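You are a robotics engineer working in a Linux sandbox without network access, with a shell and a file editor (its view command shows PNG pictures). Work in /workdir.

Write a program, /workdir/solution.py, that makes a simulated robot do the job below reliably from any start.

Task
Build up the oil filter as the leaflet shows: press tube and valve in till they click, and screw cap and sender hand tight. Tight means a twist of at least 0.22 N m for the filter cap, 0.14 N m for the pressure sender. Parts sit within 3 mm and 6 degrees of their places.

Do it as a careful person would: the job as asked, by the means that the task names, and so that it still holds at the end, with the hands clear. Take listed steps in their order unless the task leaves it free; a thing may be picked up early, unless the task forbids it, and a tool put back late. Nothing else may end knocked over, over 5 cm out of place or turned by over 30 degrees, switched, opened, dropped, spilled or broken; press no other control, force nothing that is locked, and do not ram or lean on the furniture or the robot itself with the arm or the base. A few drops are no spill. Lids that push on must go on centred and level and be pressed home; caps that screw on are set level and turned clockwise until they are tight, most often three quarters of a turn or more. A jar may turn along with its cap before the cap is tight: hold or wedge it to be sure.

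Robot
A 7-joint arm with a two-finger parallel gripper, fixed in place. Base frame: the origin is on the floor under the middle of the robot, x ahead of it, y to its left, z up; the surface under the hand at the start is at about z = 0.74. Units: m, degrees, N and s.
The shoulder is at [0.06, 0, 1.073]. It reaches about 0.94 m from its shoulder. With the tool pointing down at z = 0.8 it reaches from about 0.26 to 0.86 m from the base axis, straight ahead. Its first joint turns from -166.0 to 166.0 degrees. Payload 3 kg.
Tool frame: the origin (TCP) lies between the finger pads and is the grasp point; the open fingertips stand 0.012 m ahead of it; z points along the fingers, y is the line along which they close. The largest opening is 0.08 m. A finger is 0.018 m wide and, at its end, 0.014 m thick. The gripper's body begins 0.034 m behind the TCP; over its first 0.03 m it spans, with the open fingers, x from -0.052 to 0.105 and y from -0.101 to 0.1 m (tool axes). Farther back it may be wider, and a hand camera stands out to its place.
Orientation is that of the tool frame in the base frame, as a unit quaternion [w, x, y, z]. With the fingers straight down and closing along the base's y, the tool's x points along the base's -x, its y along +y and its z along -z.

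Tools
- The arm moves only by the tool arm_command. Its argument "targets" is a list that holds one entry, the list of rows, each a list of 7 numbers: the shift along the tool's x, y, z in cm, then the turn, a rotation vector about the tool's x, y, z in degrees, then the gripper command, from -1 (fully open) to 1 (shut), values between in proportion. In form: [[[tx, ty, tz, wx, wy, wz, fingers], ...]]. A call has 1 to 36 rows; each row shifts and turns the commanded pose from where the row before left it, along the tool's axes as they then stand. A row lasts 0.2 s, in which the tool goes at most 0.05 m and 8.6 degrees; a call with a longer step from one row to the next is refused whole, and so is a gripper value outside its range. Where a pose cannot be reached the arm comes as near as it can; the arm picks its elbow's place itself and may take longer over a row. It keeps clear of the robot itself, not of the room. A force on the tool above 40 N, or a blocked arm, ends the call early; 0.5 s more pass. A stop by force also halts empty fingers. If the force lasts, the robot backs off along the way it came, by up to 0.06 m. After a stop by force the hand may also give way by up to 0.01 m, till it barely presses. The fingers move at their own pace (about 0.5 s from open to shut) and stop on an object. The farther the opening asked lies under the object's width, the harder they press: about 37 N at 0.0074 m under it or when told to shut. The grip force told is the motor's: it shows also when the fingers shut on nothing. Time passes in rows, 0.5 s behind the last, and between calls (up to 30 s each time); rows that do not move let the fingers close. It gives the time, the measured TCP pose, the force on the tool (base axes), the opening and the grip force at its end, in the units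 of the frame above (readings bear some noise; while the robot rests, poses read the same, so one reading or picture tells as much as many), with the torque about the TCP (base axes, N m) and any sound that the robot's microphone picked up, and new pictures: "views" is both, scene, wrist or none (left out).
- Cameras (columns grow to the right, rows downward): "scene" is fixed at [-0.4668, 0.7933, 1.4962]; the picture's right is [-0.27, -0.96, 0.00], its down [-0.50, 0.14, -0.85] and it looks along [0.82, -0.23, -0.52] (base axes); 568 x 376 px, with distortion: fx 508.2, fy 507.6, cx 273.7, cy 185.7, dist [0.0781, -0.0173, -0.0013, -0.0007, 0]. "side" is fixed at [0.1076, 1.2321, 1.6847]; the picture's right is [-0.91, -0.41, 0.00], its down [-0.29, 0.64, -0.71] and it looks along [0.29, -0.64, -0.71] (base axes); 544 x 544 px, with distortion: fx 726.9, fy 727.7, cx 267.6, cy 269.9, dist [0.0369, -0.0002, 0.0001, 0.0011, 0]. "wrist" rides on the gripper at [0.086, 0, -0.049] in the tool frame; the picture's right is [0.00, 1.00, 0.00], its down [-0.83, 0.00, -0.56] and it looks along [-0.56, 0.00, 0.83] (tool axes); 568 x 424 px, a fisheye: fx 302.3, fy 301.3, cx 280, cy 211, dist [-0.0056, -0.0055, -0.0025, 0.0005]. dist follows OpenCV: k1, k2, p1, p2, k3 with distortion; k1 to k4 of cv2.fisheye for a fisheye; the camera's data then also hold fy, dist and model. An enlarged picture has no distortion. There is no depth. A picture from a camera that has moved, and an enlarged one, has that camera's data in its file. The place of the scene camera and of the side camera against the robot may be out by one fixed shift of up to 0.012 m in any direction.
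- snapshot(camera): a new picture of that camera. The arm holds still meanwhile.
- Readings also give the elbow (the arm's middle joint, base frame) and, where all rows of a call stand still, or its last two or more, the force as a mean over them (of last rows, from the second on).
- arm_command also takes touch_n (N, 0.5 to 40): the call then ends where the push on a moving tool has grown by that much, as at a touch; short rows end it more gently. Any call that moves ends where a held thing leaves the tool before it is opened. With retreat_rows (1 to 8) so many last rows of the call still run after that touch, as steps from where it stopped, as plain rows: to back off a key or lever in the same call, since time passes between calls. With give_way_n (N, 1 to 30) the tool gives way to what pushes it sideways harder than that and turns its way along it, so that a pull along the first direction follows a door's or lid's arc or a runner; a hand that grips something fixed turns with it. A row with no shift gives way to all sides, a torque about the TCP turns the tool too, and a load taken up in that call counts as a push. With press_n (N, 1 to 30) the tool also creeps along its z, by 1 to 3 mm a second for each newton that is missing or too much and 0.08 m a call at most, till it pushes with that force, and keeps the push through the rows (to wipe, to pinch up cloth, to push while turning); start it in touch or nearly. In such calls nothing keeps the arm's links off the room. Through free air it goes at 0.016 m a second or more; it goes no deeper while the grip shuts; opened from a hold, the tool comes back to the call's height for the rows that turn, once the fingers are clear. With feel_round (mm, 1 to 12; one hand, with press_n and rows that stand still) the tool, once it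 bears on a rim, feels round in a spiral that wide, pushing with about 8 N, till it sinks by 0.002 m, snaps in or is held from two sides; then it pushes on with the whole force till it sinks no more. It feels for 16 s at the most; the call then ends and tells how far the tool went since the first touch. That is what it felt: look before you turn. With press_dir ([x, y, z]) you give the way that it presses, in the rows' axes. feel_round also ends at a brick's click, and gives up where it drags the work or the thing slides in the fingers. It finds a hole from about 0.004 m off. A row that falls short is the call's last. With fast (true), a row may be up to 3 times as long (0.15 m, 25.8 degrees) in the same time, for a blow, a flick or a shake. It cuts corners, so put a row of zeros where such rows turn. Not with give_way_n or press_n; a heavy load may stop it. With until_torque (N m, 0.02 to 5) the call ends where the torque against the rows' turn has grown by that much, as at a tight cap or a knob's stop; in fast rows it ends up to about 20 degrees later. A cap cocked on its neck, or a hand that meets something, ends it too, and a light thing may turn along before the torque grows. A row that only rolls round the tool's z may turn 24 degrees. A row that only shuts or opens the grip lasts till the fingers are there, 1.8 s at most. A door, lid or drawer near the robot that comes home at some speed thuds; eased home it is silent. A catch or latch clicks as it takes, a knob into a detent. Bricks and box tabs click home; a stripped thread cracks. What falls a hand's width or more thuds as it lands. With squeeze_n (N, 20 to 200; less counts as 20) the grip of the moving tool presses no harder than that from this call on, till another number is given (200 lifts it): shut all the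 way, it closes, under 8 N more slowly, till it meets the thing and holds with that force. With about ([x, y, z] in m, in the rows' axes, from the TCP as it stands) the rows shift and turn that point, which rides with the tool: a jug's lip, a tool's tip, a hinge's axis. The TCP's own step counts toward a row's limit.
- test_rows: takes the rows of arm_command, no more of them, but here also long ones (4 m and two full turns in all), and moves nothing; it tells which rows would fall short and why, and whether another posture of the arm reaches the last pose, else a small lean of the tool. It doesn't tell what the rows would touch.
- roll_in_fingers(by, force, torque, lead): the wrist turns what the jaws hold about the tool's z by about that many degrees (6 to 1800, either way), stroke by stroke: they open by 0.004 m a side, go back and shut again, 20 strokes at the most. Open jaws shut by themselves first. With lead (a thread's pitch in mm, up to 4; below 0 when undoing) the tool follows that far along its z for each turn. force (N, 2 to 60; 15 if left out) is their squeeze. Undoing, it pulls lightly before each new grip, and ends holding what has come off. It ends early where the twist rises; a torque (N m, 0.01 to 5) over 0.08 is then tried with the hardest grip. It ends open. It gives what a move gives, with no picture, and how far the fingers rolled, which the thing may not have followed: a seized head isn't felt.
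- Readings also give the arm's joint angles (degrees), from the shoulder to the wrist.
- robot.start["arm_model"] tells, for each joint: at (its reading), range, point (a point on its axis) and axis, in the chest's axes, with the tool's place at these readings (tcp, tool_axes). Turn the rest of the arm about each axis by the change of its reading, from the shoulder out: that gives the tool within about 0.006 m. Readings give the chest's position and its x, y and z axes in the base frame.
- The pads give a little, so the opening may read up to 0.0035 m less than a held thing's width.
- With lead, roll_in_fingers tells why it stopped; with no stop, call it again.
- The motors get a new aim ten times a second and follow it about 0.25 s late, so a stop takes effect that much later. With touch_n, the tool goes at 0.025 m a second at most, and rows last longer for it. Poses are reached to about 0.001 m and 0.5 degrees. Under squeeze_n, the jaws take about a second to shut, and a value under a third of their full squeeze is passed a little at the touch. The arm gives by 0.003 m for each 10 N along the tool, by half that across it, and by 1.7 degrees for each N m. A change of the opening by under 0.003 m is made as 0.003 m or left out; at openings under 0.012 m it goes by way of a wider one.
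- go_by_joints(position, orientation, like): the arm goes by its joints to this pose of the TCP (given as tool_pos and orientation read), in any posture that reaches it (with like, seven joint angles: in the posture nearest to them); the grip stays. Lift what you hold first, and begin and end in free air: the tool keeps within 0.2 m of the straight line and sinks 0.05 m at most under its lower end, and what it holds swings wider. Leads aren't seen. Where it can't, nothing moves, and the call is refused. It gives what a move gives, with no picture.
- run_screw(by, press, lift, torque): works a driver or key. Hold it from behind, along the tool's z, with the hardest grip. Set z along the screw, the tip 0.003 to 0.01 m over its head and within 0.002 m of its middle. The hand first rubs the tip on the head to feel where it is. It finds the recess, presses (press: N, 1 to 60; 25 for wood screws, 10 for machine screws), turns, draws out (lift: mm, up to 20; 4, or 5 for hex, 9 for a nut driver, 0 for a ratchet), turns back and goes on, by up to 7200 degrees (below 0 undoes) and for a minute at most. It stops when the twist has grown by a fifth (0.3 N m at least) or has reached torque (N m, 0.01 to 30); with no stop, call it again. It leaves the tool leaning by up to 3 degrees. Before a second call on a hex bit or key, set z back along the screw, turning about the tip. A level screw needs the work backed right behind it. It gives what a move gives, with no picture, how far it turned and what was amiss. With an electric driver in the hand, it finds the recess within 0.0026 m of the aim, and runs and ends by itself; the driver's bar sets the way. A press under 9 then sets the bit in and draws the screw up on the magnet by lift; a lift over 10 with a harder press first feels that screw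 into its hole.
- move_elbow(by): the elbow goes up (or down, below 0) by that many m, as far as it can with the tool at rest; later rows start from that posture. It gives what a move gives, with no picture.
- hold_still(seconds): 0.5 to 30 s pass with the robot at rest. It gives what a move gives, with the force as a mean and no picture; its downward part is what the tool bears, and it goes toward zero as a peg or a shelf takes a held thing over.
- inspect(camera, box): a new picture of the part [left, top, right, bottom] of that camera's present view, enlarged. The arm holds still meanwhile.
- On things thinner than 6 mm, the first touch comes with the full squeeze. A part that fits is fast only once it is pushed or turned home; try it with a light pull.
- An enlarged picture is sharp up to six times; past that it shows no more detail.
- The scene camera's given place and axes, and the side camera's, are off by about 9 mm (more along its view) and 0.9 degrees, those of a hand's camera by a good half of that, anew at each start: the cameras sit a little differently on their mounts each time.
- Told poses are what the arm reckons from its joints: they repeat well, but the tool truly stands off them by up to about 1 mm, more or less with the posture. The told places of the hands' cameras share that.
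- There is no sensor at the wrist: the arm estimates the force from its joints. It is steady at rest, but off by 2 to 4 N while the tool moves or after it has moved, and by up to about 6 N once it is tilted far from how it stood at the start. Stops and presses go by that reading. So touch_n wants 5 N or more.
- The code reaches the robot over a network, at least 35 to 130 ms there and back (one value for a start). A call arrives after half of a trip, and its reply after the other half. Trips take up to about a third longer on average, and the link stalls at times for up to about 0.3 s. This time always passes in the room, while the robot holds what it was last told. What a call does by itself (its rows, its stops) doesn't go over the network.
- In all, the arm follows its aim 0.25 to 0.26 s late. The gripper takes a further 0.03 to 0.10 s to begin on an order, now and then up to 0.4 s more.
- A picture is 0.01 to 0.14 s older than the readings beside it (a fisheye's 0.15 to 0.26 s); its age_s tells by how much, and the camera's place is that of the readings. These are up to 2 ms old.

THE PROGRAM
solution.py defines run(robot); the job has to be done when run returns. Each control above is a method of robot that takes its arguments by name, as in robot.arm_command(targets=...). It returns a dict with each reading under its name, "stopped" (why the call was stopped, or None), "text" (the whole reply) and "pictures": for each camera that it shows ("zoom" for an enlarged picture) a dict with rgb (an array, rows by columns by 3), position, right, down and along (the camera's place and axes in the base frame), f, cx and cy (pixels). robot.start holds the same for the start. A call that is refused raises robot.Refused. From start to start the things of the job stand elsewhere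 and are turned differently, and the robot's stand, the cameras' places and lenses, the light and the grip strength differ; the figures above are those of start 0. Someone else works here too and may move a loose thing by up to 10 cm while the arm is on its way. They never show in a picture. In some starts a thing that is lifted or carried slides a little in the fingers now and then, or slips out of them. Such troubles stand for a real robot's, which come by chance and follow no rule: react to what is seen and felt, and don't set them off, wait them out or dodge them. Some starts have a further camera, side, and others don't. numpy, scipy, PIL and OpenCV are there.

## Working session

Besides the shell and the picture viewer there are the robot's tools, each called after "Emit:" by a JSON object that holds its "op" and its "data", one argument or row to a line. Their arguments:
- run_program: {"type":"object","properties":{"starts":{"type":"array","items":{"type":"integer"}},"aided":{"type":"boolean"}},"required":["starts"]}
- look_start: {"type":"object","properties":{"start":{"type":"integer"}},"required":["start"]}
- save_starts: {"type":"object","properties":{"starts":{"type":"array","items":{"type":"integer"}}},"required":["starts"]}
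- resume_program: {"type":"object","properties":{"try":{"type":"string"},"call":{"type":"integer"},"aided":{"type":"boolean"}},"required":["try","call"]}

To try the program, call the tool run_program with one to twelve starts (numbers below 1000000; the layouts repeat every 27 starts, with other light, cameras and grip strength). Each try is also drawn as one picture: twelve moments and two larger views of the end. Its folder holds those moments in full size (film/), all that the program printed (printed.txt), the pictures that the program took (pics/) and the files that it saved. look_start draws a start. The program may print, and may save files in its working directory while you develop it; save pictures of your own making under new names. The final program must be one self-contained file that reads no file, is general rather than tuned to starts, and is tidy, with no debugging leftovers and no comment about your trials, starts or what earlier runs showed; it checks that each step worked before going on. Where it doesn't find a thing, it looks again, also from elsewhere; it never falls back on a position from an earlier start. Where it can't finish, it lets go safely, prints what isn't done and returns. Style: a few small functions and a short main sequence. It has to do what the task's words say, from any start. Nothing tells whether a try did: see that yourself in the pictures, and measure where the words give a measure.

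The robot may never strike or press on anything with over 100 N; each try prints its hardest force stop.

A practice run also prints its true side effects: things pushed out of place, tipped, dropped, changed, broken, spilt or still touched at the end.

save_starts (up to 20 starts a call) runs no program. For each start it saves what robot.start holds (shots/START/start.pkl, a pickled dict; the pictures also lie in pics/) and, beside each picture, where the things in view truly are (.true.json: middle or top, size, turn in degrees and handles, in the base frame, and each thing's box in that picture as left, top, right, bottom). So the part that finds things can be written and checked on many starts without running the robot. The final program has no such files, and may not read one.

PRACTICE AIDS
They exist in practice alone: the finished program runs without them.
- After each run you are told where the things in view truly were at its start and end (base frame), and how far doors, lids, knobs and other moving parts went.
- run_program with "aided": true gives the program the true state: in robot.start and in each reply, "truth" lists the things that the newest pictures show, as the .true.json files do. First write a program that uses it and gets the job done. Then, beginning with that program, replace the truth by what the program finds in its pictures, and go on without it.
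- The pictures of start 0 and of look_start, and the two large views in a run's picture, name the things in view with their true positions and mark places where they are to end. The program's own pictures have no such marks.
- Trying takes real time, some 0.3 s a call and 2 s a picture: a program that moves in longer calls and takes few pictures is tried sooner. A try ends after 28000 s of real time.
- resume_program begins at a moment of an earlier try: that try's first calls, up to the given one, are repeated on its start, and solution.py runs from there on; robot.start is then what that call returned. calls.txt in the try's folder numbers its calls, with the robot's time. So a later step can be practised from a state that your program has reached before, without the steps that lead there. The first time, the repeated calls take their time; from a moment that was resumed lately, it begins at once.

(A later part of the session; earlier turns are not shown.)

View /workdir/v/a.png

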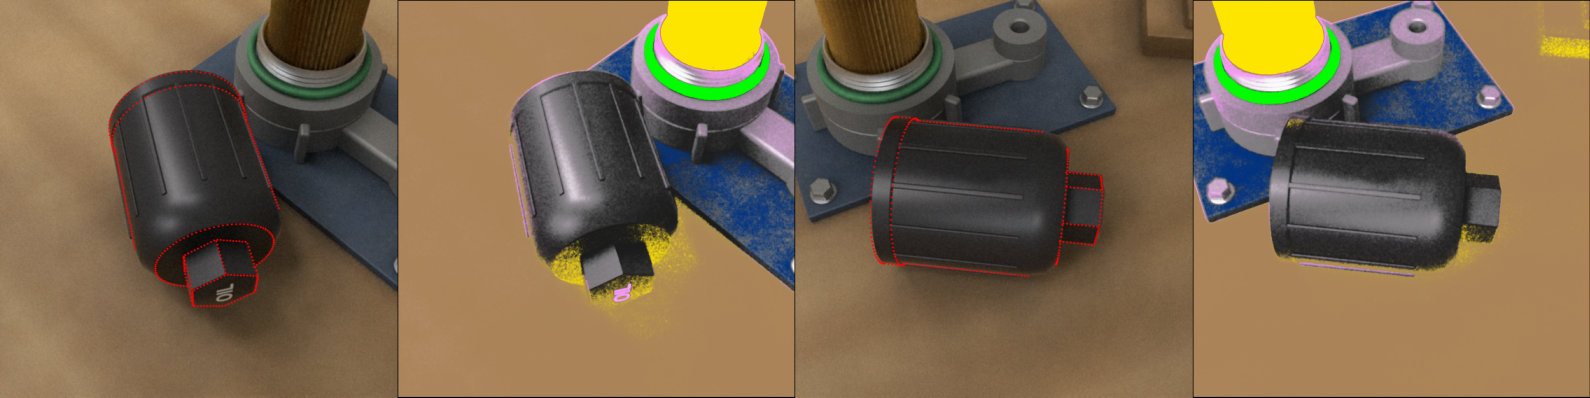

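```bash
cd /workdir && for r in 041_start12 041_start19 042_start13 042_start62; do echo "--- $r"; awk '/^=====/{h=$0} {a[NR]=$0} /HEARD.*pop/{print h; for(i=NR-5;i<=NR;i++)print a[i]; n=6; next} n>0{print; n--}' runs/$r/debug.txt | cut -c1-170; done
```

```text
--- 041_start12
===== sealing ring set_in None t 689.585
grip 0.004 0.004 [0.24 0.16 0.9 ] [-0.4  2.4  2.8]
  [pic 58 see_load]load 0.755 [0.76 0.48 0.37 0.26 0.17] tool mm [-2.29 -0.48 -0.16] deg 1.365 housing 0.865 [ 0.71 -0.02] ERR [ 0.1  0.4 -0.5] tilt 1.2/1
  [pic 59 see_load]load 0.818 [0.82] tool mm [ 1.01 -0.87 -0.25] deg 0.889 housing 0.894 [0.5  0.14] ERR [-1.7  0.1 -0.1] tilt 0.9/1
  [pic 60 see_load]load 0.816 [0.82] tool mm [ 0.78 -0.76 -0.49] deg 0.294 housing 0.896 [0.19 0.06] ERR [-3.   0.4  0.2] tilt 0.2/0
  [pic 61 drop_ring]clings 0.01
  HEARD pop t 458.0
  [pic 62 close_views]  [pic 63 close_views]seat sealing ring 0.92 0.62 [ 2.01 -0.92  8.89] 15.917 ERR [-0.4  0.4 -0.4] tilt 15.9/17 -31.58
===== sealing ring wipe_down [ 2.75 17.59] t 895.589
touch 0.273
wipe [411.  510.5 804.3] [-0.5  2.1  0.9]
wipe [406.7 513.2 800.9] [0.4 2.  1.6]
wipe [407.3 513.7 800.1] [-2.1  0.2  6.6]
--- 041_start19
===== bypass valve set_in None t 888.763
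 press 12 [-1.9 -4.9 12.4] [411.5 596.6 855.2] False
 press 18 [-2.8 -7.  18.3] [411.8 596.7 855. ] False
 press 24 [-3.4 -8.1 23.1] [412.3 596.7 854.2] False
  HEARD snap t 498.5
 press 30 [ -2.5 -10.3  28.2] [412.2 596.7 850.9] True
  HEARD pop t 500.1
  HEARD snap t 502.4
released [ 0.4 -2.8  1.7] [-0.3  0.1 -0.1]
  [pic 59 close_views]  [pic 60 close_views]seat bypass valve 0.908 0.82 [-0.18  0.12 -0.08] 4.951 ERR [-0.5  0.3 -0.4] tilt 5.0/0 -139.609
done [0.98 0.79]
===== sealing ring set_in None t 1073.126
  [pic 61 overview]  [pic 62 overview]  [pic 63 overview]survey filter cap (1.44, 90, array([350., 513., 773.])) (0.94, 90, array([361., 525., 773.]))
--- 042_start13
===== sealing ring set_in None t 532.341
  [pic 45 pick]hover 0.944 [ 0.16 -0.79  0.  ] ERR [1.3 0.  0.3] tilt 0.0/0
grip 0.004 0.005 [0.32 0.56 0.4 ] [ 1.  -0.4  3. ]
  [pic 46 see_load]load 0.853 [0.85 0.77] tool mm [-0.22 -0.58  0.4 ] deg 0.325 housing 0.838 [0.37 0.04] ERR [ 0.6  1.  -0.9] tilt 0.5/0
  [pic 47 see_load]load 0.883 [0.88 0.8 ] tool mm [ 0.4  -0.2  -0.37] deg 0.23 housing 0.837 [0.08 0.99] ERR [ 0.9  1.3 -0.1] tilt 0.1/1
  [pic 48 see_load]load 0.797 [0.8  0.72] tool mm [ 0.02 -0.04 -0.06] deg 0.464 housing 0.862 [ 0.01 -0.15] ERR [0.6 1.  0.2] tilt 0.4/1
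  HEARD pop t 298.5
  [pic 49 drop_ring]clings 0.002
  HEARD snap t 300.6
  [pic 50 close_views]  [pic 51 close_views]seat sealing ring 0.963 0.615 [-0.42  0.23  1.  ] 0.199 ERR [-0.   0.6  1.3] tilt 0.2/0 44.133
done [0.48 1.12]
===== filter cap set_in None t 683.731
  [pic 52 overview]  [pic 53 overview]  [pic 54 overview]survey filter cap (1.52, 90, array([673., 187., 773.])) (1.32, 90, array([691., 201., 773.]))
--- 042_start62
===== bypass valve set_in None t 662.232
felt 92.214 [ 1.  -0.6  0.1] stopped in row 6: it sank and bears again, or is held from two sides; the commanded pose is now the measured one [0.41 0.53 0.86]
 press 12 [-2.2 -5.2 12.7] [407.6 527.4 856.6] False
 press 18 [-4.1 -5.8 18.2] [407.7 527.9 856. ] False
  HEARD snap t 318.8
 press 24 [-4.9 -7.9 22.2] [408.2 528.  852.8] True
  HEARD pop t 320.2
  HEARD snap t 322.5
released [-0.4 -0.2  3. ] [ 0.6  0.1 -0.1]
  [pic 44 close_views]  [pic 45 close_views]seat bypass valve 0.895 0.784 [0.07 0.08 0.89] 0.067 ERR [ 1.  -0.5  1. ] tilt 0.1/0 66.745
done [0.12 0.9 ]
===== sealing ring set_in None t 828.237
  [pic 46 overview]  [pic 47 overview]  [pic 48 overview]survey filter cap (1.29, 90, array([332., 658., 774.])) (1.15, 90, array([327., 677., 774.]))
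```

```bash
cd /workdir; ls; wc -l src/*.py; cat src/f_arm.py src/j_job.py
```

```text
bench_load.py
bl1.py
bl2.py
bl3.py
cal0.pkl
dbg.py
debug.txt
dev.py
devlib.py
dl.sh
e1.py
errs.py
exp_common.py
exp_fmt.py
exp_run.sh
final.py
g1.py
g2.py
g3.py
g3b.py
g4.py
k1.py
k2.py
k3.py
k4.py
lib0.py
mk.sh
mont.py
p1.py
p10.py
p11.py
p12.py
p13.py
p14.py
p15.py
p16.py
p17.py
p2.py
p3.py
p4.py
p5.py
p6.py
p7.py
p8.py
p9.py
pics
prof
q1.py
q2.py
q3.py
q4.py
q5.py
q6.py
resume.py
runs
sanity.py
shots
solution.py
solution_047.py
solution_049.py
src
src_037
src_046
src_047
src_049
src_old
start0
summ.py
t1.py
u1.py
u2.py
u3.py
u4.py
u5.py
v
y1.py
y2.py
y3.py
y4.py
y5.py
y6.py
y7.py
z1.py
z2.py
z3.py
z4.py
z5.py
z6.py
z7.py
z8.py
z9.py
  156 src/a_base.py
  140 src/b_shapes.py
  117 src/c_models.py
  256 src/d_view.py
  106 src/f_arm.py
  164 src/g_move.py
  246 src/h_find.py
  173 src/i_carry.py
  284 src/j_job.py
 1642 total


# ---------------------------------------------------------------- the arm

ROW_UNITS = np.repeat([100, 180 / np.pi], 3)
SWING = np.radians([60, 40, 60, 50, 60, 50, 180])


class Arm:
    """The robot's controls. pose is where the tool is, aim where it has been told to be;
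    load is the part that it carries, hold how that was taken, and held its pose in the tool's frame."""

    def __init__(self, robot):
        self.robot, self.kin = robot, Kinematics(robot.start)
        self.lens, self.mount, self.opening = robot.start["pictures"]["wrist"], CAMERA, OPEN
        seen = tones(self.lens["rgb"]).reshape(-1, 3)
        warmth = seen[:, 1] + seen[:, 2]
        self.table = np.median(seen[warmth > np.percentile(warmth, 97) - 0.25], axis=0)
        self.load, self.hold, self.held, self.clicked = None, None, None, False
        self.note(robot.start)
        self.aim = self.pose

    def note(self, reply):
        w, x, y, z = reply["orientation"]
        self.pose = Pose(reply["tool_pos"], Rotation.from_quat([x, y, z, w]).as_matrix())
        self.q, self.width = np.radians(reply["joint angles"]), reply["width"]
        self.force, self.torque = np.array(reply["force"]), np.array(reply["wrist_torque"])
        self.stopped = reply["stopped"]
        self.clicked |= any(sound in str(reply.get("heard")) for sound in ("snap", "click"))

    def order(self, control, **arguments):
        try:
            self.note(control(**arguments))
        except self.robot.Refused as refusal:
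            self.aim = self.pose
            raise NoWay(f"a move was refused: {refusal}") from refusal

    def follow(self, poses, **options):
        """Leads the tool through the poses, one a row, till they end or it is stopped."""
        rows = []
        for pose in poses:
            row = np.round((self.aim.step_to(pose).reshape(2, 3) @ self.aim.R).ravel() * ROW_UNITS, 2)
            self.aim = self.aim @ Pose().nudged(row / ROW_UNITS)
            rows.append([*row.tolist(), float(np.clip(1 - 2 * self.opening / OPEN, -1, 1))])
        for i in range(0, len(rows), 36):
            self.order(self.robot.arm_command, targets=[rows[i:i + 36]], **options)
            if self.stopped:
                break
        if self.stopped or "press_n" in options:
            self.aim = self.pose

    def line(self, goal, pace=0.03, spin=7.0, rest=0, **options):
        """Moves the tool straight to the goal, by at most pace (m) and spin (degrees) a row."""
        whole = self.aim.step_to(goal)
        count = int(max(np.linalg.norm(whole[:3]) / pace, np.degrees(np.linalg.norm(whole[3:])) / spin)) + 1
        self.follow([self.aim.nudged(whole * k / count) for k in range(1, count + 1)] + [goal] * rest, **options)

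    def shift(self, by, pace=0.03, **options):
        self.line(self.aim.shifted(by), pace, **options)

    def swing(self, goal, q):
        """Moves by the joints to the goal, in the posture q. A stage that is refused is gone in short rows."""
        stages = np.linspace(self.q, q, int(np.abs((q - self.q) / SWING).max()) + 2)[1:]
        for pose, stage in zip([self.kin.chain(stage)[0] for stage in stages[:-1]] + [goal], stages):
            x, y, z, w = Rotation.from_matrix(pose.R).as_quat().tolist()
            try:
                self.order(self.robot.go_by_joints, position=pose.p.tolist(), orientation=[w, x, y, z],
                           like=np.degrees(stage).tolist())
            except NoWay:
                debug("REFUSED", np.degrees(self.q), np.degrees(stage), self.pose.p, pose.p, len(stages))
                steps = np.linspace(self.q, stage, int(np.degrees(np.abs(stage - self.q).sum()) / 2.5) + 2)
                self.follow([self.kin.chain(step)[0] for step in steps[1:-1]] + [pose])
                debug("ROWS", np.degrees(self.q), self.pose.p, self.stopped)
            self.aim = self.pose if self.stopped else pose
            if self.stopped:
                break

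    def grip(self, opening, squeeze=200):
        self.opening = opening
        self.follow([self.aim] * 3, squeeze_n=squeeze)

    def press(self, force, along=(0, 0, 0), **options):
        """Presses down with this force, while sliding along."""
        steps = np.linspace(np.zeros(3), along, int(np.linalg.norm(along) / (4 * MM)) + 6)
        down = (-self.aim.R[2]).tolist()
        self.follow([self.aim.shifted(step) for step in steps], press_n=force, press_dir=down, **options)

    def ease_off(self):
        """Lifts the tool till it no longer presses down."""
        for _ in range(4):
            if self.force[2] > 3:
                self.shift(self.force[2] * 0.4 * MM * Z, 3 * MM, rest=1)
        self.aim = self.pose

    def look(self, at=None, radius=None):
        """A picture of the hand's camera: all that it sees, or enlarged round a point."""
        if at is None:
            picture = self.robot.snapshot(camera="wrist")["pictures"]["wrist"]
        else:
            seen = (self.pose @ self.mount).inv @ at
            middle = lens_pixels(self.lens, seen)
            half = max(45, self.lens["f"] * np.arctan2(radius, np.linalg.norm(seen)))
            size = np.array(self.lens["rgb"].shape[1::-1])
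            box = np.r_[np.clip(middle - half, 0, size - 20), np.clip(middle + half, 20, size)]
            picture = self.robot.inspect(camera="wrist", box=box.round().astype(int).tolist())["pictures"]["zoom"]
        return View(picture, self.pose.p, round(self.width, 3), self.mount, self.table)


# ---------------------------------------------------------------- putting the parts in

CLICKING = (TUBE, VALVE)


def let_in(bench, part):
    """Where the part is let go."""
    return Pose(bench.seat(part).p * [1, 1, 0] + (bench.height + (part.mouth if part is RING else part.sits)) * Z)


def load_height(arm, bench):
    return (arm.pose @ arm.held).p[2] - bench.height


def tool_for(arm, goal):
    """The nearest pose of the tool that has the load upright at the goal."""
    return Pose(goal, (arm.aim @ arm.held).aimed(Z).R) @ arm.held.inv


def line_up(arm, bench, give):
    """Brings the load over its seat, and down to just above where it goes in."""
    part, seat = arm.load, bench.seat(arm.load)
    tops = [(pose @ shape.outline)[:, 2].max() for shape, pose in bench.others(part)
            if np.linalg.norm((pose.p - seat.p)[:2]) < 0.01]
    low = bench.height + part.mouth + 5 * MM
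    clear = max(tops + [low]) + 0.02
    travel(arm, bench, give.shifted((clear - (give @ arm.held).p[2]) * Z))
    for height in (clear, low, low):
        x, y, _ = seat.p + see_load(arm, bench)
        if comfort(arm, bench, tool_for(arm, let_in(bench, part).p), arm.width, bench.cloud(part), 0.04) < -0.2:
            raise Trouble("it has slid too far in the fingers")
        arm.line(tool_for(arm, (x, y, height)), 0.01, 3, touch_n=8)
        if arm.stopped and load_height(arm, bench) > part.mouth + 0.01:
            raise Trouble("it met something on its way")


def lower(arm, bench):
    """Lowers the load till it bears, and feels for the hole if it may be on the rim."""
    part, arm.clicked = arm.load, False
    arm.shift((part.seat[2] - 8 * MM - load_height(arm, bench)) * Z, 3 * MM, touch_n=7)
    debug("lowered", load_height(arm, bench) * 1000, arm.force, arm.clicked)
    if load_height(arm, bench) > part.sits:
        arm.press(8, feel_round=4)
        debug("felt", load_height(arm, bench) * 1000, arm.force, arm.stopped, arm.pose.p)
    check_load(arm)
    if load_height(arm, bench) > part.sits + 3 * MM * ("sank" in str(arm.stopped)):
        raise Trouble("it did not go in")


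def press_till_click(arm):
    """Presses down harder and harder, but no further once the hand skids aside."""
    start = arm.pose.p
    for force in (12, 18, 24, 30, None):
        if arm.clicked or np.linalg.norm((arm.pose.p - start)[:2]) > 2.5 * MM:
            break
        if force:
            arm.press(force)
        else:
            arm.shift(-0.02 * Z, 3 * MM)
        debug(" press", force, arm.force, arm.pose.p * 1000, arm.clicked)


def drop_ring(arm, bench):
    """Lets the ring go just over the element, where the fingers end, and sees that it falls."""
    arm.shift((RING.mouth - load_height(arm, bench)) * Z, 3 * MM)
    pose = arm.pose @ arm.held
    release(arm, 8 * MM)
    around = lattice([-3, -3, -3], [4, 4, 4], 3).reshape(-1, 3) * MM
    for _ in range(8):
        clings = likeness(RING, pose, around, [arm.look(pose.p, 0.07)], 300).max()
        debug("clings", clings)
        if clings < 0.3:
            return
        arm.follow([arm.aim.shifted(0.006 * Z), arm.aim] * 4)


def set_in(arm, bench, part):
    """Takes the part to its seat, presses it home if it is one that clicks, and lets go; whether it is fast."""
    ease, hold, take, give = plan(arm, bench, part, part.holds, let_in(bench, part))
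    debug("plan", ease, take and (round(bearing(-take.R[:, 0])), round(angle_between(take.z, -Z)), round(bearing(-give.R[:, 0])), round(angle_between(give.z, -Z))))
    if not ease:
        raise NoWay("the hand cannot get at it")
    pick(arm, bench, part, hold, take)
    line_up(arm, bench, give)
    if part is RING:
        drop_ring(arm, bench)
    else:
        lower(arm, bench)
        if part in CLICKING:
            press_till_click(arm)
        release(arm, hold.opening + 0.012)
        debug("released", arm.force, (arm.pose.p - arm.aim.p) * 1000)
    bench.places[part] = bench.seat(part)
    arm.shift(HOVER * Z, 0.012)
    return arm.clicked if part in CLICKING else part not in THREADS


def touch_down(arm, bench, part, spot, ways, most=180):
    """Sets the shut fingers on a spot of the part, in the easiest of these ways."""
    ease, tool = max((easiest(arm, bench, spot, way, 0, bench.cloud(part), most) for way in ways), key=first)
    debug("touch", ease)
    if not ease:
        raise NoWay("the hand cannot get at it")
    touch_with_fingertips(arm, bench, tool)


def push_home(arm, bench, part):
    """Presses a part onto its seat with the tips of the shut fingers."""
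    top = bench.places[part] @ (2 * part.middle)
    arm.clicked = False
    touch_down(arm, bench, part, Pose(top, frame(Z, top)), [fingertips()])
    if part in CLICKING:
        press_till_click(arm)
    else:
        arm.press(10)
    arm.shift(HOVER * Z, 0.012)
    return True


def wipe_down(arm, bench, ring):
    """Wipes the ring's high side off the top of the element or of the housing's neck, and down beside it."""
    pose = bench.places[ring]
    on_element = (pose @ ring.outline)[:, 2].max() > bench.height + 0.072
    edge, height = (20.5 * MM, 0.102) if on_element else (25 * MM, 0.059)
    way = Pose(-edge * X) @ fingertips(12, -9)
    spot = Pose(bench.places[HOUSING].p + height * Z, frame(Z, pose.z))
    touch_down(arm, bench, ring, spot, [way, way @ Pose(R=turn(Z, 180))], 20)
    debug("wipe", arm.pose.p * 1000, arm.force)
    arm.press(5, 4.5 * MM * heading(bearing(arm.pose.p - bench.seat(ring).p)))
    debug("wipe", arm.pose.p * 1000, arm.force)
    arm.press(6)
    debug("wipe", arm.pose.p * 1000, arm.force)
    arm.shift(HOVER * Z, 0.012)
    return True


# ---------------------------------------------------------------- screwing

# How a part is screwed: the hold and the opening round it, the pitch (m), and the twist to end with (N m).
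Thread = namedtuple("Thread", "hold opening pitch twist")
THREADS = {CAP: Thread(Pose(0.067 * Z, hand_axes(0)), OPEN, 3 * MM, 0.55),
           SENDER: Thread(Pose(0.027 * Z, hand_axes(0, -40)), 0.04, 1.6 * MM, 0.45)}


def stroke_yaws(arm, bench, part):
    """The longest run of yaws, clockwise, through which the hand can turn the part."""
    thread, cloud, runs = THREADS[part], bench.cloud(part), [[]]
    yaws = range(360, 0, -8)
    tools = [bench.seat(part) @ Pose(R=turn(Z, yaw)) @ thread.hold for yaw in yaws]
    free = [comfort(arm, bench, tool, thread.opening, cloud, 0.02) > 0.5 for tool in tools]
    for yaw, fine in zip([*yaws] * 2, free * 2):
        runs = runs[:-1] + [runs[-1] + [yaw]] if fine else runs + [[]]
    run = max(runs, key=len)[:35]
    debug("stroke", run[:1], len(run), bearing(bench.places[HOUSING].R[:, 0]))
    if len(run) < 8:
        raise NoWay("there is no room to turn it")
    return run


def tighten(arm, thread, idle):
    """Turns on by small steps; whether the twist grew enough, or the stalled part began to prise the fingers open."""
    narrowest = arm.width
    for _ in range(28):
        arm.line(Pose(arm.aim.p, turn(Z, -2) @ arm.aim.R), spin=1.01, rest=2)
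        narrowest = min(narrowest, arm.width)
        debug("   creep", arm.torque[2] - idle, arm.width, arm.force)
        if arm.torque[2] - idle > thread.twist or arm.width > narrowest + 1.5 * MM:
            return True
    return False


def screw(arm, bench, part):
    """Turns the part down stroke by stroke; whether it came tight."""
    thread, seat, yaws = THREADS[part], bench.seat(part), stroke_yaws(arm, bench, part)
    height, sink = bench.places[part].p[2] - seat.p[2], thread.pitch * 8 / 360

    def tools(heights):
        return [seat @ Pose(max(z, 0) * Z, turn(Z, yaw)) @ thread.hold for yaw, z in zip(yaws, heights)]

    arm.grip(thread.opening)
    travel(arm, bench, tools([height + HOVER])[0])
    arm.line(tools([height])[0], 0.01, touch_n=8)
    if arm.stopped:
        raise Trouble("the hand met something")
    stiff = tight = False
    for _ in range(int((height + 1.5 * thread.pitch) / sink / (len(yaws) - 1)) + 4):
        idle = arm.torque[2]
        arm.grip(0)
        if arm.width < thread.opening / 2:
            raise Trouble("the fingers did not close on it")
        if stiff:
            tight, stiff = tighten(arm, thread, idle), False
        else:
            arm.follow(tools(height - sink * np.arange(len(yaws))), until_torque=0.35)
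            stiff = bool(arm.stopped)
        turned = int((yaws[0] - bearing(-arm.aim.R[:, 0]) + 12) % 360 - 12) // 8
        height -= sink * turned
        debug(" stroke", turned * 8, height * 1000, arm.width, arm.force, arm.torque[2], (arm.stopped or "")[:50])
        closed = arm.torque[2]
        arm.grip(thread.opening)
        if tight:
            debug(" twist", closed - arm.torque[2])
        tight = tight and closed - arm.torque[2] > 0.6 * thread.twist
        if tight:
            break
        arm.follow(tools([height] * (max(turned, 0) + 1))[::-1])
    arm.shift(HOVER * Z, 0.012)
    return tight


# ---------------------------------------------------------------- the job

ATTEMPTS, MOVES_ASIDE = 10, 14


def find(arm, bench, part):
    """Finds the part, and moves aside what is hemmed in. If it is not seen, it is sought from more places."""
    loose, wider = PARTS[PARTS.index(part):], False
    while True:
        arm.grip(OPEN)
        found = survey(bench, loose, overview(arm, bench, wider), 0.6 if wider else 0.4)
        if not measure(arm, bench, part, found.get(part, [])):
            if wider:
                raise NotSeen("the " + part.name)
            wider = True
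        elif bench.moves < MOVES_ASIDE and make_room(arm, bench, found):
            bench.moves += 1
        else:
            return


def let_go(arm, bench):
    """Puts back what the hand carries, and lifts the hand clear."""
    if arm.load and arm.width > arm.hold.width / 2:
        with suppress(Trouble):
            arm.shift(HOVER * Z, 0.012)
            return put_down(arm, bench, bench.places[arm.load] @ arm.held.inv)
    release(arm, arm.width + 0.012)
    arm.shift(HOVER * Z, 0.012)


def next_step(part, stand):
    """What is to be done with a part that stands like this on its seat."""
    if stand and part is RING:
        return wipe_down
    if not stand or stand.aside > 5 * MM:
        return set_in
    return screw if part in THREADS else push_home


def install(arm, bench, part):
    """Gets the part onto its seat and fast, looking at it after each attempt; whether that worked."""
    stand = None
    for _ in range(ATTEMPTS):
        debug("=====", part.name, next_step(part, stand).__name__, stand and np.array(stand) * 1000, "t", time.time() - T0)
        try:
            if not stand:
                find(arm, bench, part)
            fast = next_step(part, stand)(arm, bench, part)
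        except Trouble as trouble:
            print(f"{part.name}: {trouble}")
            debug("TROUBLE", trouble, arm.stopped)
            let_go(arm, bench)
            fast = False
        with suppress(Trouble):
            stand = see_on_seat(arm, bench, part)
            if fast and stand and max(stand) < 3 * MM:
                debug("done", np.array(stand) * 1000)
                return True
    return False


def main(robot):
    arm = Arm(robot)
    bench, left = Bench(arm), list(PARTS)
    try:
        find_housing(arm, bench)
        while left and install(arm, bench, left[0]):
            left.pop(0)
    except Trouble as trouble:
        print(trouble)
    print("not done: " + ", ".join(part.name for part in left) if left else "the filter is built up")
```

```bash
cd /workdir; cat src/i_carry.py src/h_find.py
```

```text
# ---------------------------------------------------------------- taking and carrying the parts

def easiest(arm, bench, pose, hold, opening, cloud, most=180):
    """The most comfortable tool pose with this hold on a round thing in this pose, turned round it by so many
    degrees at the most: its comfort, and the pose."""
    best = (0.0, None)
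    for spin in sorted(range(-most, most + 1, 10), key=abs):
        tool, cost = pose @ Pose(R=turn(Z, spin)) @ hold, abs(spin) / 1000
        if tool.z[2] < 0.1 and best[0] < 1 - cost:
            best = max(best, (comfort(arm, bench, tool, opening, cloud) * (1 - cost), tool), key=first)
    return best


def plan(arm, bench, part, holds, target):
    """The best way to take the part and have it at the target: its comfort, the hold, and the tool's poses
    here and there."""
    best, pose, cloud = (0.0, None, None, None), squared(part, bench.places[part]), bench.cloud(part)
    for hold, liking in zip(holds, np.linspace(1, 0.8, len(holds))):
        if best[0] < 0.9 * liking:
            ease, take = easiest(arm, bench, pose, hold, hold.opening, cloud)
            if ease * liking > best[0]:
                ease_there, give = easiest(arm, bench, squared(part, target), hold, hold.width + 2 * MM, cloud)
                best = max(best, (min(ease, ease_there) * liking, hold, take, give), key=first)
    return best


def pick(arm, bench, part, hold, take):
    """Takes the part in this hold, with the tool in this pose, and lifts it."""
    pose = bench.places[part]
    arm.grip(OPEN)
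    travel(arm, bench, take.shifted(HOVER * Z))
    view = arm.look(pose @ part.middle, 0.025 + 0.8 * part.radius)
    seen, edges = fit(part, pose, Pose(pose.p), (3, 3, 0, 0, 0, 0), [view], bench.others(part), (1, 1, 0, 0, 0, 0))
    debug("hover", edges, (seen.p - pose.p) * 1000, err(part, seen))
    if edges < 0.45:
        raise Trouble("it is no longer where it was")
    take, bench.places[part] = take.shifted(seen.p - pose.p), seen
    arm.grip(hold.opening)
    descend(arm, take)
    if arm.pose.p[2] > take.p[2] + 3 * MM:
        raise Trouble("the hand met something")
    arm.grip(0, 20)
    debug("grip", arm.width, hold.width, (arm.pose.p - take.p) * 1000, arm.force)
    if abs(arm.width - hold.width) > 2.5 * MM + 0.08 * hold.width:
        raise Trouble("the fingers did not close on it")
    arm.load, arm.hold, arm.held = part, hold, arm.pose.inv @ seen
    arm.grip(0, part.squeeze)
    arm.shift(HOVER * Z, 0.015)
    check_load(arm)


def check_load(arm):
    if arm.width < arm.hold.width / 2:
        arm.load = None
        raise Trouble("it slipped out of the fingers")


def see_load(arm, bench):
    """Measures how the part sits in the fingers: near where it was, or else slid or swung between the pads; the ring
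    may also tip about its cord. Returns how far the housing then seems off its place."""
    part, pads, found = arm.load, arm.pose @ Pose(6 * MM * Z), []
    check_load(arm)
    view = arm.look(arm.pose @ arm.held @ (part.middle / 2), 0.035 + 0.8 * part.radius)
    across, tips = (0, (0, 20, -20)) if part is RING else (2, (0,))
    searches = [(2, 3, 0, 0)] + [(12, 10, swing, tip) for swing in (0, 20, -20, 40, -40) for tip in tips]
    for slide, sway, swing, tip in searches:
        guess = pads @ Pose(R=turn(Y, swing) @ turn(X, tip)) @ pads.inv @ arm.pose @ arm.held
        reach = (slide, across, slide, sway * (part is RING), sway, 0)
        seen, edges = fit(part, guess, pads, reach, [view], bench.others(part), (0.4, 0.15, 0.4, 0.4, 0.4, 0.4))
        found.append((edges - 0.008 * slide - 0.002 * abs(swing), seen))
        if len(found) > 1 and max(map(first, found)) > 0.75:
            break
    merit, seen = max(found, key=first)
    housing, in_front = bench.places[HOUSING], [(part, seen), *bench.others(part, HOUSING)]
    there, shown = align(HOUSING, housing, ANY_WAY[:2] / 10, [view], MM, in_front, 4)
    debug("load", merit, np.array([f[0] for f in found]), "tool mm", (arm.pose @ arm.held).step_to(seen)[:3] @ arm.pose.R * 1000, "deg", angle_between((arm.pose @ arm.held).z, seen.z), "housing", shown, (there.p - housing.p)[:2] * 1000, err(part, seen))
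    if merit < 0.52:
        raise Trouble("it is not seen in the fingers")
    arm.held = arm.pose.inv @ seen
    return (there.p - housing.p) * (shown > 0.6)


def release(arm, opening):
    arm.ease_off()
    arm.load = None
    arm.grip(min(OPEN, opening))


def put_down(arm, bench, tool):
    """Sets the load down with the tool in about this pose."""
    part = arm.load
    travel(arm, bench, tool.shifted(HOVER * Z))
    check_load(arm)
    descend(arm, tool.shifted(-MM * Z))
    bench.places[part] = arm.pose @ arm.held
    release(arm, arm.hold.opening)
    arm.shift(HOVER * Z, 0.015)


# ---------------------------------------------------------------- freeing parts that are hemmed in

def hemmed_in(arm, bench, part, pose):
    """Whether the part will be hard to take in this pose, once those before it are in."""
    earlier = PARTS[:PARTS.index(part)]
    cloud = np.vstack([bench.cloud(part, *earlier), *[bench.seat(other) @ other.skin for other in earlier]])
    return all(easiest(arm, bench, squared(part, pose), hold, hold.opening, cloud)[0] < 0.25 for hold in part.holds)


def open_spots(bench, part, middle, reach):
    """Places on the table round a point, the most open and handy first."""
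    cloud, cells = bench.cloud(part)[::7], bench.ground(middle, reach, 0.02)
    room = np.linalg.norm(cells[:, None, :2] - cloud[cloud[:, 2] > bench.height + 0.004, :2], axis=2).min(1)
    room = np.minimum(room, depth_in(bench.top, cells)).clip(0, 0.13)
    return cells[np.argsort(0.2 * np.abs(np.linalg.norm(cells[:, :2], axis=1) - 0.58) - room)]


def carry_aside(arm, bench, part):
    """Sets the part down in the open, upright or on its side, if the hand can get at it; whether it could.
    One that stands on its head is tipped till it falls on its side."""
    pose, cloud = squared(part, bench.places[part]), bench.cloud(part)
    holds = [hold for hold in part.holds + part.spare_holds
             if easiest(arm, bench, pose, hold, hold.opening, cloud)[0] > 0.15]
    rest = Pose() if pose.z[2] > 0.9 else part.rests[0]
    tipped = part.leaning(115) if pose.z[2] < -0.9 else rest
    debug("aside", part.name, len(holds))
    spots = open_spots(bench, part, bench.places[HOUSING].p, 0.26)[:30:10] if holds else []
    for spot, yaw in product(spots, (180, 120, -120, 0)):
        place = Pose(spot, turn(Z, bearing(spot) + yaw))
        ease, hold, take, give = plan(arm, bench, part, holds, place @ tipped)
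        debug("aside", part.name, spot, yaw, ease, hold and (hold.p * 1000, hold.z, hold.width))
        if ease > 0.1 and not hemmed_in(arm, bench, part, place @ rest):
            pick(arm, bench, part, hold, take)
            put_down(arm, bench, give)
            return True
    return False


def drag_aside(arm, bench, part):
    """Draws the part towards the open under the tips of the shut fingers, if they can get at it; whether they could."""
    pose, cloud = bench.places[part], bench.cloud(part)
    skin = pose @ part.skin
    top = skin[skin[:, 2] > skin[:, 2].max() - 1.5 * MM].mean(0)
    cloud = cloud[np.linalg.norm(cloud - top, axis=1) < 0.4]
    tall = cloud[(cloud[:, 2] > skin[:, 2].min() + 3 * MM) & (np.linalg.norm(cloud - top, axis=1) < 0.2)]
    for spot in open_spots(bench, part, top, 0.1)[:40]:
        steps = np.linspace(0, 1, 21)[:, None] * (spot - top) * [1, 1, 0]
        gaps = np.array([part.distance(pose.inv @ (tall - step)).min(initial=4 * MM) for step in steps])
        if (gaps < np.maximum.accumulate(gaps) - MM).any():
            continue
        passed = np.vstack([cloud - step for step in steps[::4]])
        for tips in (fingertips(), fingertips(30, 8)):
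            ease, tool = easiest(arm, bench, Pose(top, frame(Z, top)), tips, 0, passed)
            debug("drag", part.name, ease, steps[-1])
            if ease > 0.1:
                touch_with_fingertips(arm, bench, tool)
                arm.press(6, steps[-1])
                arm.shift(HOVER * Z, 0.015)
                return True
    return False


def make_room(arm, bench, found):
    """Moves aside a part that is hemmed in, or else one beside it; whether anything was moved."""
    movable, places = [part for part in found if part is not RING], bench.places
    stuck = [part for part in movable if hemmed_in(arm, bench, part, places[part])
             and measure(arm, bench, part, found[part]) and hemmed_in(arm, bench, part, places[part])]
    beside = [part for part in movable if part not in stuck and any(
        np.linalg.norm(places[part].p - places[other].p) < 0.04 + part.radius + other.radius for other in stuck)]
    return (any(carry_aside(arm, bench, part) for part in stuck)
            or any(measure(arm, bench, part, found[part]) and carry_aside(arm, bench, part) for part in beside)
            or any(drag_aside(arm, bench, part) for part in stuck))


# ---------------------------------------------------------------- finding the housing

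ANY_WAY = np.diag([0.01, 0.01, 0.01, 0.05, 0.05, 0.05])


def sweep(arm, bench):
    """Views from where the hand is, and from other places over the table."""
    yield arm.look()
    for side in (0, -30, 30, -60, 60, -15, 15, -45, 45):
        middle = bench.in_reach(bench.cells((-1, -1), (1, 1), 0.01)).mean(0)
        try:
            go_to_see(arm, bench, 0.68 * heading(bearing(middle) + side) + bench.height * Z, 0.46, pitch=60)
        except NoWay:
            continue
        yield arm.look()


def spot_housing(bench, view, least):
    bench.widen(view)
    cells = bench.in_reach(bench.cells((-1, -1), (1, 1), 0.01))
    score, guess = scan(HOUSING, Pose(-HOUSING.middle * [1, 1, 0]), range(0, 360, 15), cells, [view])[0]
    debug("spot", score, guess.p, bearing(guess.R[:, 0]))
    if score < least:
        raise NotSeen("the housing")
    return guess


def hand_eye(sightings, guess, doubt):
    """The housing's pose and the camera's mount that best suit the sightings, each the tool's pose and what the
    camera saw. doubt is how far the height of the guess may be off."""
    def unpack(x):
        return guess.nudged(np.r_[x[:3], 0, 0, x[3]]), CAMERA.nudged(x[4:])

    def misfit(x):
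        housing, mount = unpack(x)
        errors = [housing.step_to(tool @ mount @ seen) / np.repeat([0.6 * MM, 0.004], 3) for tool, seen in sightings]
        return np.r_[np.ravel(errors), x[2] / doubt, x[4:] / np.repeat([6 * MM, 0.008], 3)]

    return unpack(least_squares(misfit, np.zeros(10)).x)


def feel_height(arm, bench, housing):
    """The housing's pose at the height where a touch on its neck finds it."""
    neck = HOUSING.pieces[3]
    rim = housing.p + neck.z1 * Z - neck.bore * heading(bearing(housing.p))
    tool = Pose(rim, frame(Z, rim)) @ fingertips()
    touch_with_fingertips(arm, bench, tool)
    debug("touch", arm.pose.p[2] * 1000, arm.force)
    arm.press(7)
    debug("touch", arm.pose.p[2] * 1000, arm.force)
    rise = arm.pose.p[2] - tool.p[2]
    arm.shift(HOVER * Z)
    arm.grip(OPEN)
    return housing.shifted(rise * Z)


def measure_housing(arm, bench, guess):
    """Takes the housing's pose and the camera's mount from pictures from several sides."""
    go_to_see(arm, bench, guess @ HOUSING.middle, 0.36, pitch=60)
    guess, sightings = spot_housing(bench, arm.look(), 0.25), []
    shifts = lattice([-0.03, -0.03, 0], [0.031, 0.031, MM], 3 * MM).reshape(-1, 3)
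    for distance, side, pitch in ((0.33, 0, 42), (0.25, 75, 52), (0.25, -75, 52), (0.21, 0, 68), (0.36, 0, 60)):
        go_to_see(arm, bench, guess @ HOUSING.middle, distance, side, pitch)
        view = arm.look(guess @ HOUSING.middle, 0.11)
        nearer = guess.shifted(shifts[likeness(HOUSING, guess, shifts, [view], 300).argmax()])
        pose, score = align(HOUSING, nearer, ANY_WAY, [view], 4 * MM, rounds=8)
        debug("  cal", score, pose.p)
        if score > 0.7:
            sightings.append((view.tool, view.camera.inv @ pose))
            guess, arm.mount = hand_eye(sightings, guess, 0.1)
        elif not sightings:
            break
    if len(sightings) < 4:
        arm.mount = CAMERA
        raise NotSeen("the housing")
    debug("housing", guess.p * 1000, bearing(guess.R[:, 0]), CAMERA.step_to(arm.mount) * 1000)
    guess, arm.mount = hand_eye(sightings, feel_height(arm, bench, guess), 0.1 * MM)
    debug("housing", guess.p * 1000, bearing(guess.R[:, 0]), CAMERA.step_to(arm.mount) * 1000)
    bench.height, bench.places[HOUSING] = guess.p[2], guess


def find_housing(arm, bench):
    for view in sweep(arm, bench):
        with suppress(NoWay, NotSeen):
            return measure_housing(arm, bench, spot_housing(bench, view, 0.36))
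    raise NotSeen("the housing")


# ---------------------------------------------------------------- finding the parts

def overview(arm, bench, wider):
    """Whole pictures of the table round the housing."""
    stations = [(-0.15, 0.05, 60), (0.04, 0.05, 72), (0.22, 0.05, 60), (0.04, -0.12, 76)]
    if wider:
        stations += [(0.35, -0.1, 70), (-0.3, -0.1, 70), (0.04, 0.18, 80)]
    views = []
    for along, out, pitch in stations:
        target = bench.places[HOUSING] @ (along * X)
        with suppress(NoWay):
            go_to_see(arm, bench, target + out * heading(bearing(target)), 0.43, pitch=pitch)
            views.append(arm.look())
            bench.widen(views[-1])
    if not views:
        raise NoWay("there is no place to look from")
    return views


def candidates(bench, part, rests, views, cells, close):
    """The poses in which the part may rest like this on these cells, with their merit (2 at the best), the likeliest
    first. In close views its tilt and height are fitted too."""
    found, others = [], bench.others(part)
    for other, place in bench.others(part, HOUSING, BOARD) * (not close):
        cells = cells[other.distance(place.inv @ (cells + 0.01 * Z)) > 4 * MM]
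    if BOARD in bench.places:
        cells = np.vstack([cells, cells[bench.under(BOARD, cells)] + BOARD.pieces[0].z1 * Z])
    guesses = [entry for rest in rests
               for yaws in ([[0]] if abs(rest.z[2]) > 0.99 else [range(0, 180, 15), range(180, 360, 15)])
               for entry in scan(part, rest, yaws, cells, views, 1 if close else 2)]
    for colours, guess in sorted(guesses, key=first, reverse=True)[:8]:
        sunk = [other.distance(place.inv @ guess @ part.skin) < -1.5 * MM for other, place in others if other != BOARD]
        if colours > max(0.15, 0.5 * max(score for score, _ in guesses)) and np.any(sunk, axis=0).mean() < 0.15:
            pivot = Pose(guess @ part.middle, turn(Z, bearing(guess.z)))
            angles = (8, 8, 0) if abs(guess.z[2]) > 0.9 else (0, 14, 4)
            pose, edges = fit(part, guess, pivot, (3, 3, 0, 0, 0, angles[2]), views, others, (1, 1, 0, 0, 0, 1))
            found.append((colours + edges, pose))
            if close:
                pose, edges = fit(part, guess, pivot, (3, 3, 4, *angles), views, others, (1, 1, 0.4, 0.4, 0.4, 1))
                found.append((colours + edges - 0.1, pose))
    return sorted(found, key=first, reverse=True)


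def place_board(bench, views):
    """Finds how the board is turned under the ring."""
    middle = bench.places[RING].p * [1, 1, 0] + bench.height * Z
    ways = np.diag([0.003, 0.003, 0, 0, 0, 0.15])[[0, 1, 5]]
    nearest = min(views, key=lambda view: np.linalg.norm(view.camera.p - middle))
    fits = [align(BOARD, Pose(middle, turn(Z, yaw)), ways, [nearest], 4 * MM, rounds=3) for yaw in range(0, 360, 12)]
    bench.places[BOARD] = align(BOARD, max(fits, key=itemgetter(1))[0], ways, views, 2 * MM, rounds=3)[0]
    debug("board", sorted([round(float(f[1]), 2) for f in fits])[::-1][:6], bearing(bench.places[BOARD].R[:, 0]))


def map_clutter(bench, views):
    """Points on whatever else is on the table. What hides a long stretch of it is a leaflet that leans back;
    the rest counts as low."""
    housing, step = bench.places[HOUSING], 0.005
    away = Pose(housing.p, frame(Z, housing.R[:, 0] * np.sign(housing.R[:, 1] @ housing.p)))
    cells = bench.cells((-0.6, -0.35), (0.6, 0.6), step, away)
    wood = np.array([view.shows(cells, "wood") for view in views])
    known = np.array([view.cover(bench.others(), 5)[view.spots(cells)] for view in views])
    bare = ndimage.binary_opening((wood > 0.4).any(0), np.ones((3, 3)))
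    on_table = depth_in(ConvexHull(cells[bare][:, :2]), cells) > 0
    taken = ndimage.binary_opening(((wood > 0) & ~known).any(0) & ~bare & on_table, np.ones((3, 3)))
    long = ndimage.binary_opening(~bare, np.ones((1, 44)))
    long = ndimage.binary_dilation(long, np.ones((7, 1))) & ~bare
    rising = np.zeros(taken.shape)
    for j in range(1, rising.shape[1]):
        card = long[:, j] & (taken[:, j] | (rising[:, j - 1] > 0))
        rising[card, j] = np.maximum(rising[card, j - 1], 0.015) + 1.75 * step
    heights = np.maximum(0.05 * taken, ndimage.grey_closing(rising.clip(0, 0.28), (15, 1)))
    beside = ndimage.minimum_filter(heights, 5)
    return np.vstack([(cells + z * Z)[::2, ::2][((heights >= z) & (beside < z + 0.01))[::2, ::2]]
                      for z in np.arange(0.01, 0.285, 0.01)])


def survey(bench, parts, views, reach):
    """Notes where these loose parts and the other things are. Returns the places where each part may be."""
    middle = bench.places[HOUSING] @ (0.08 * X)
    cells, found = bench.in_reach(bench.ground(middle, reach, 0.005)), {}
    for part in parts:
        bench.places.pop(part, None)
    for part in sorted(parts, key=lambda part: -part.radius):
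        entries = candidates(bench, part, part.rests[:2], views, cells, close=False)
        debug("survey", part.name, *[(round(float(m), 2), round(angle_between(p.z, Z)), (p @ part.middle * 1000).round()) for m, p in entries[:2]])
        poses = [pose for merit, pose in entries if merit > 0.6]
        if poses:
            found[part], bench.places[part] = poses, poses[0]
    if RING in found and bench.places[RING].p[2] > bench.height + 0.015:
        place_board(bench, views)
    bench.clutter = map_clutter(bench, views)
    return found


def close_views(arm, bench, part, pose, pitch):
    """Enlarged pictures, from two sides, of where the part may be."""
    views = []
    for side in (35, -35):
        go_to_see(arm, bench, pose @ part.middle, 0.19 + part.radius, side, pitch, part)
        views.append(arm.look(pose @ part.middle, 0.04 + 0.8 * part.radius))
    return views


def squared(part, pose):
    """The pose set on end if it nearly is, with its x axis away from the robot, or else up."""
    axes = frame(np.sign(pose.z[2]) * Z, pose.p) if abs(pose.z[2]) > 0.995 else frame(pose.z, Z)
    return Pose(pose @ part.middle, axes) @ Pose(-part.middle)


def recognise(bench, part, views, middle):
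    """The part's pose near this point in close views, or None. If it is in none of its rests, it may lean or lie
    on something."""
    cells = bench.ground(middle, 0.02, 0.003)
    aloft = np.vstack([bench.ground(middle, 0.03, 0.004) + lift * MM * Z for lift in range(0, 36, 7)])
    for rests, spots, least in ((part.rests, cells, 1.15), (map(part.leaning, range(0, 160, 22)), aloft, 1.25)):
        found = candidates(bench, part, rests, views, spots, close=True)
        debug("measure", part.name, *[(round(float(m), 2), round(angle_between(p.z, Z))) for m, p in found[:3]], found and found[0][1] @ part.middle * 1000, found and err(part, found[0][1]))
        if found and found[0][0] > least:
            return found[0][1]
    return None


def measure(arm, bench, part, guesses):
    """Looks closely at the places where the part may be, and notes its pose; whether it was seen."""
    for guess in guesses[:3]:
        with suppress(NoWay):
            pose = recognise(bench, part, close_views(arm, bench, part, guess, 58), guess @ part.middle)
            if pose:
                bench.places[part] = pose
                return True
    return False


Stand = namedtuple("Stand", "aside high")


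def see_on_seat(arm, bench, part):
    """How far aside and how much too high the part stands on its seat; None if it is not seen there."""
    seat = bench.seat(part)
    arm.grip(OPEN)
    views = close_views(arm, bench, part, seat, 48)
    upright = seat.shifted((part.sits - part.seat[2]) / 2 * Z)
    searches = [(upright, reach) for reach in ((2, 2, 7, 0, 0, 0), (5, 5, 12, 14, 14, 0), (14, 14, 12, 8, 8, 0))]
    if part is RING:
        askew = [seat @ Pose(0.035 * Z, turn(heading(way), 33)) for way in range(0, 360, 45)]
        searches += [(guess, (4, 4, 20, 14, 14, 0)) for guess in askew]
    fits = [fit(part, guess, Pose(guess @ part.middle), reach, views, bench.others(part)) for guess, reach in searches]
    rated = [(pose, edges, likeness(part, pose, np.zeros((1, 3)), views, 300)[0]) for pose, edges in fits]
    pose, edges, colours = max(rated, key=lambda entry: entry[1] + entry[2] / 2)
    debug("seat", part.name, edges, colours, (pose @ part.middle - seat @ part.middle) * 1000, angle_between(pose.z, Z), err(part, pose), bearing(pose.z))
    if edges < 0.58 or colours < 0.28:
        bench.places.pop(part, None)
        return None
    bench.places[part], off = pose, seat.inv @ pose
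    return Stand(np.linalg.norm((off @ [0 * Z, 2 * part.middle])[:, :2], axis=1).max(),
                 (off @ part.outline)[:, 2].max() - 2 * part.middle[2])
```

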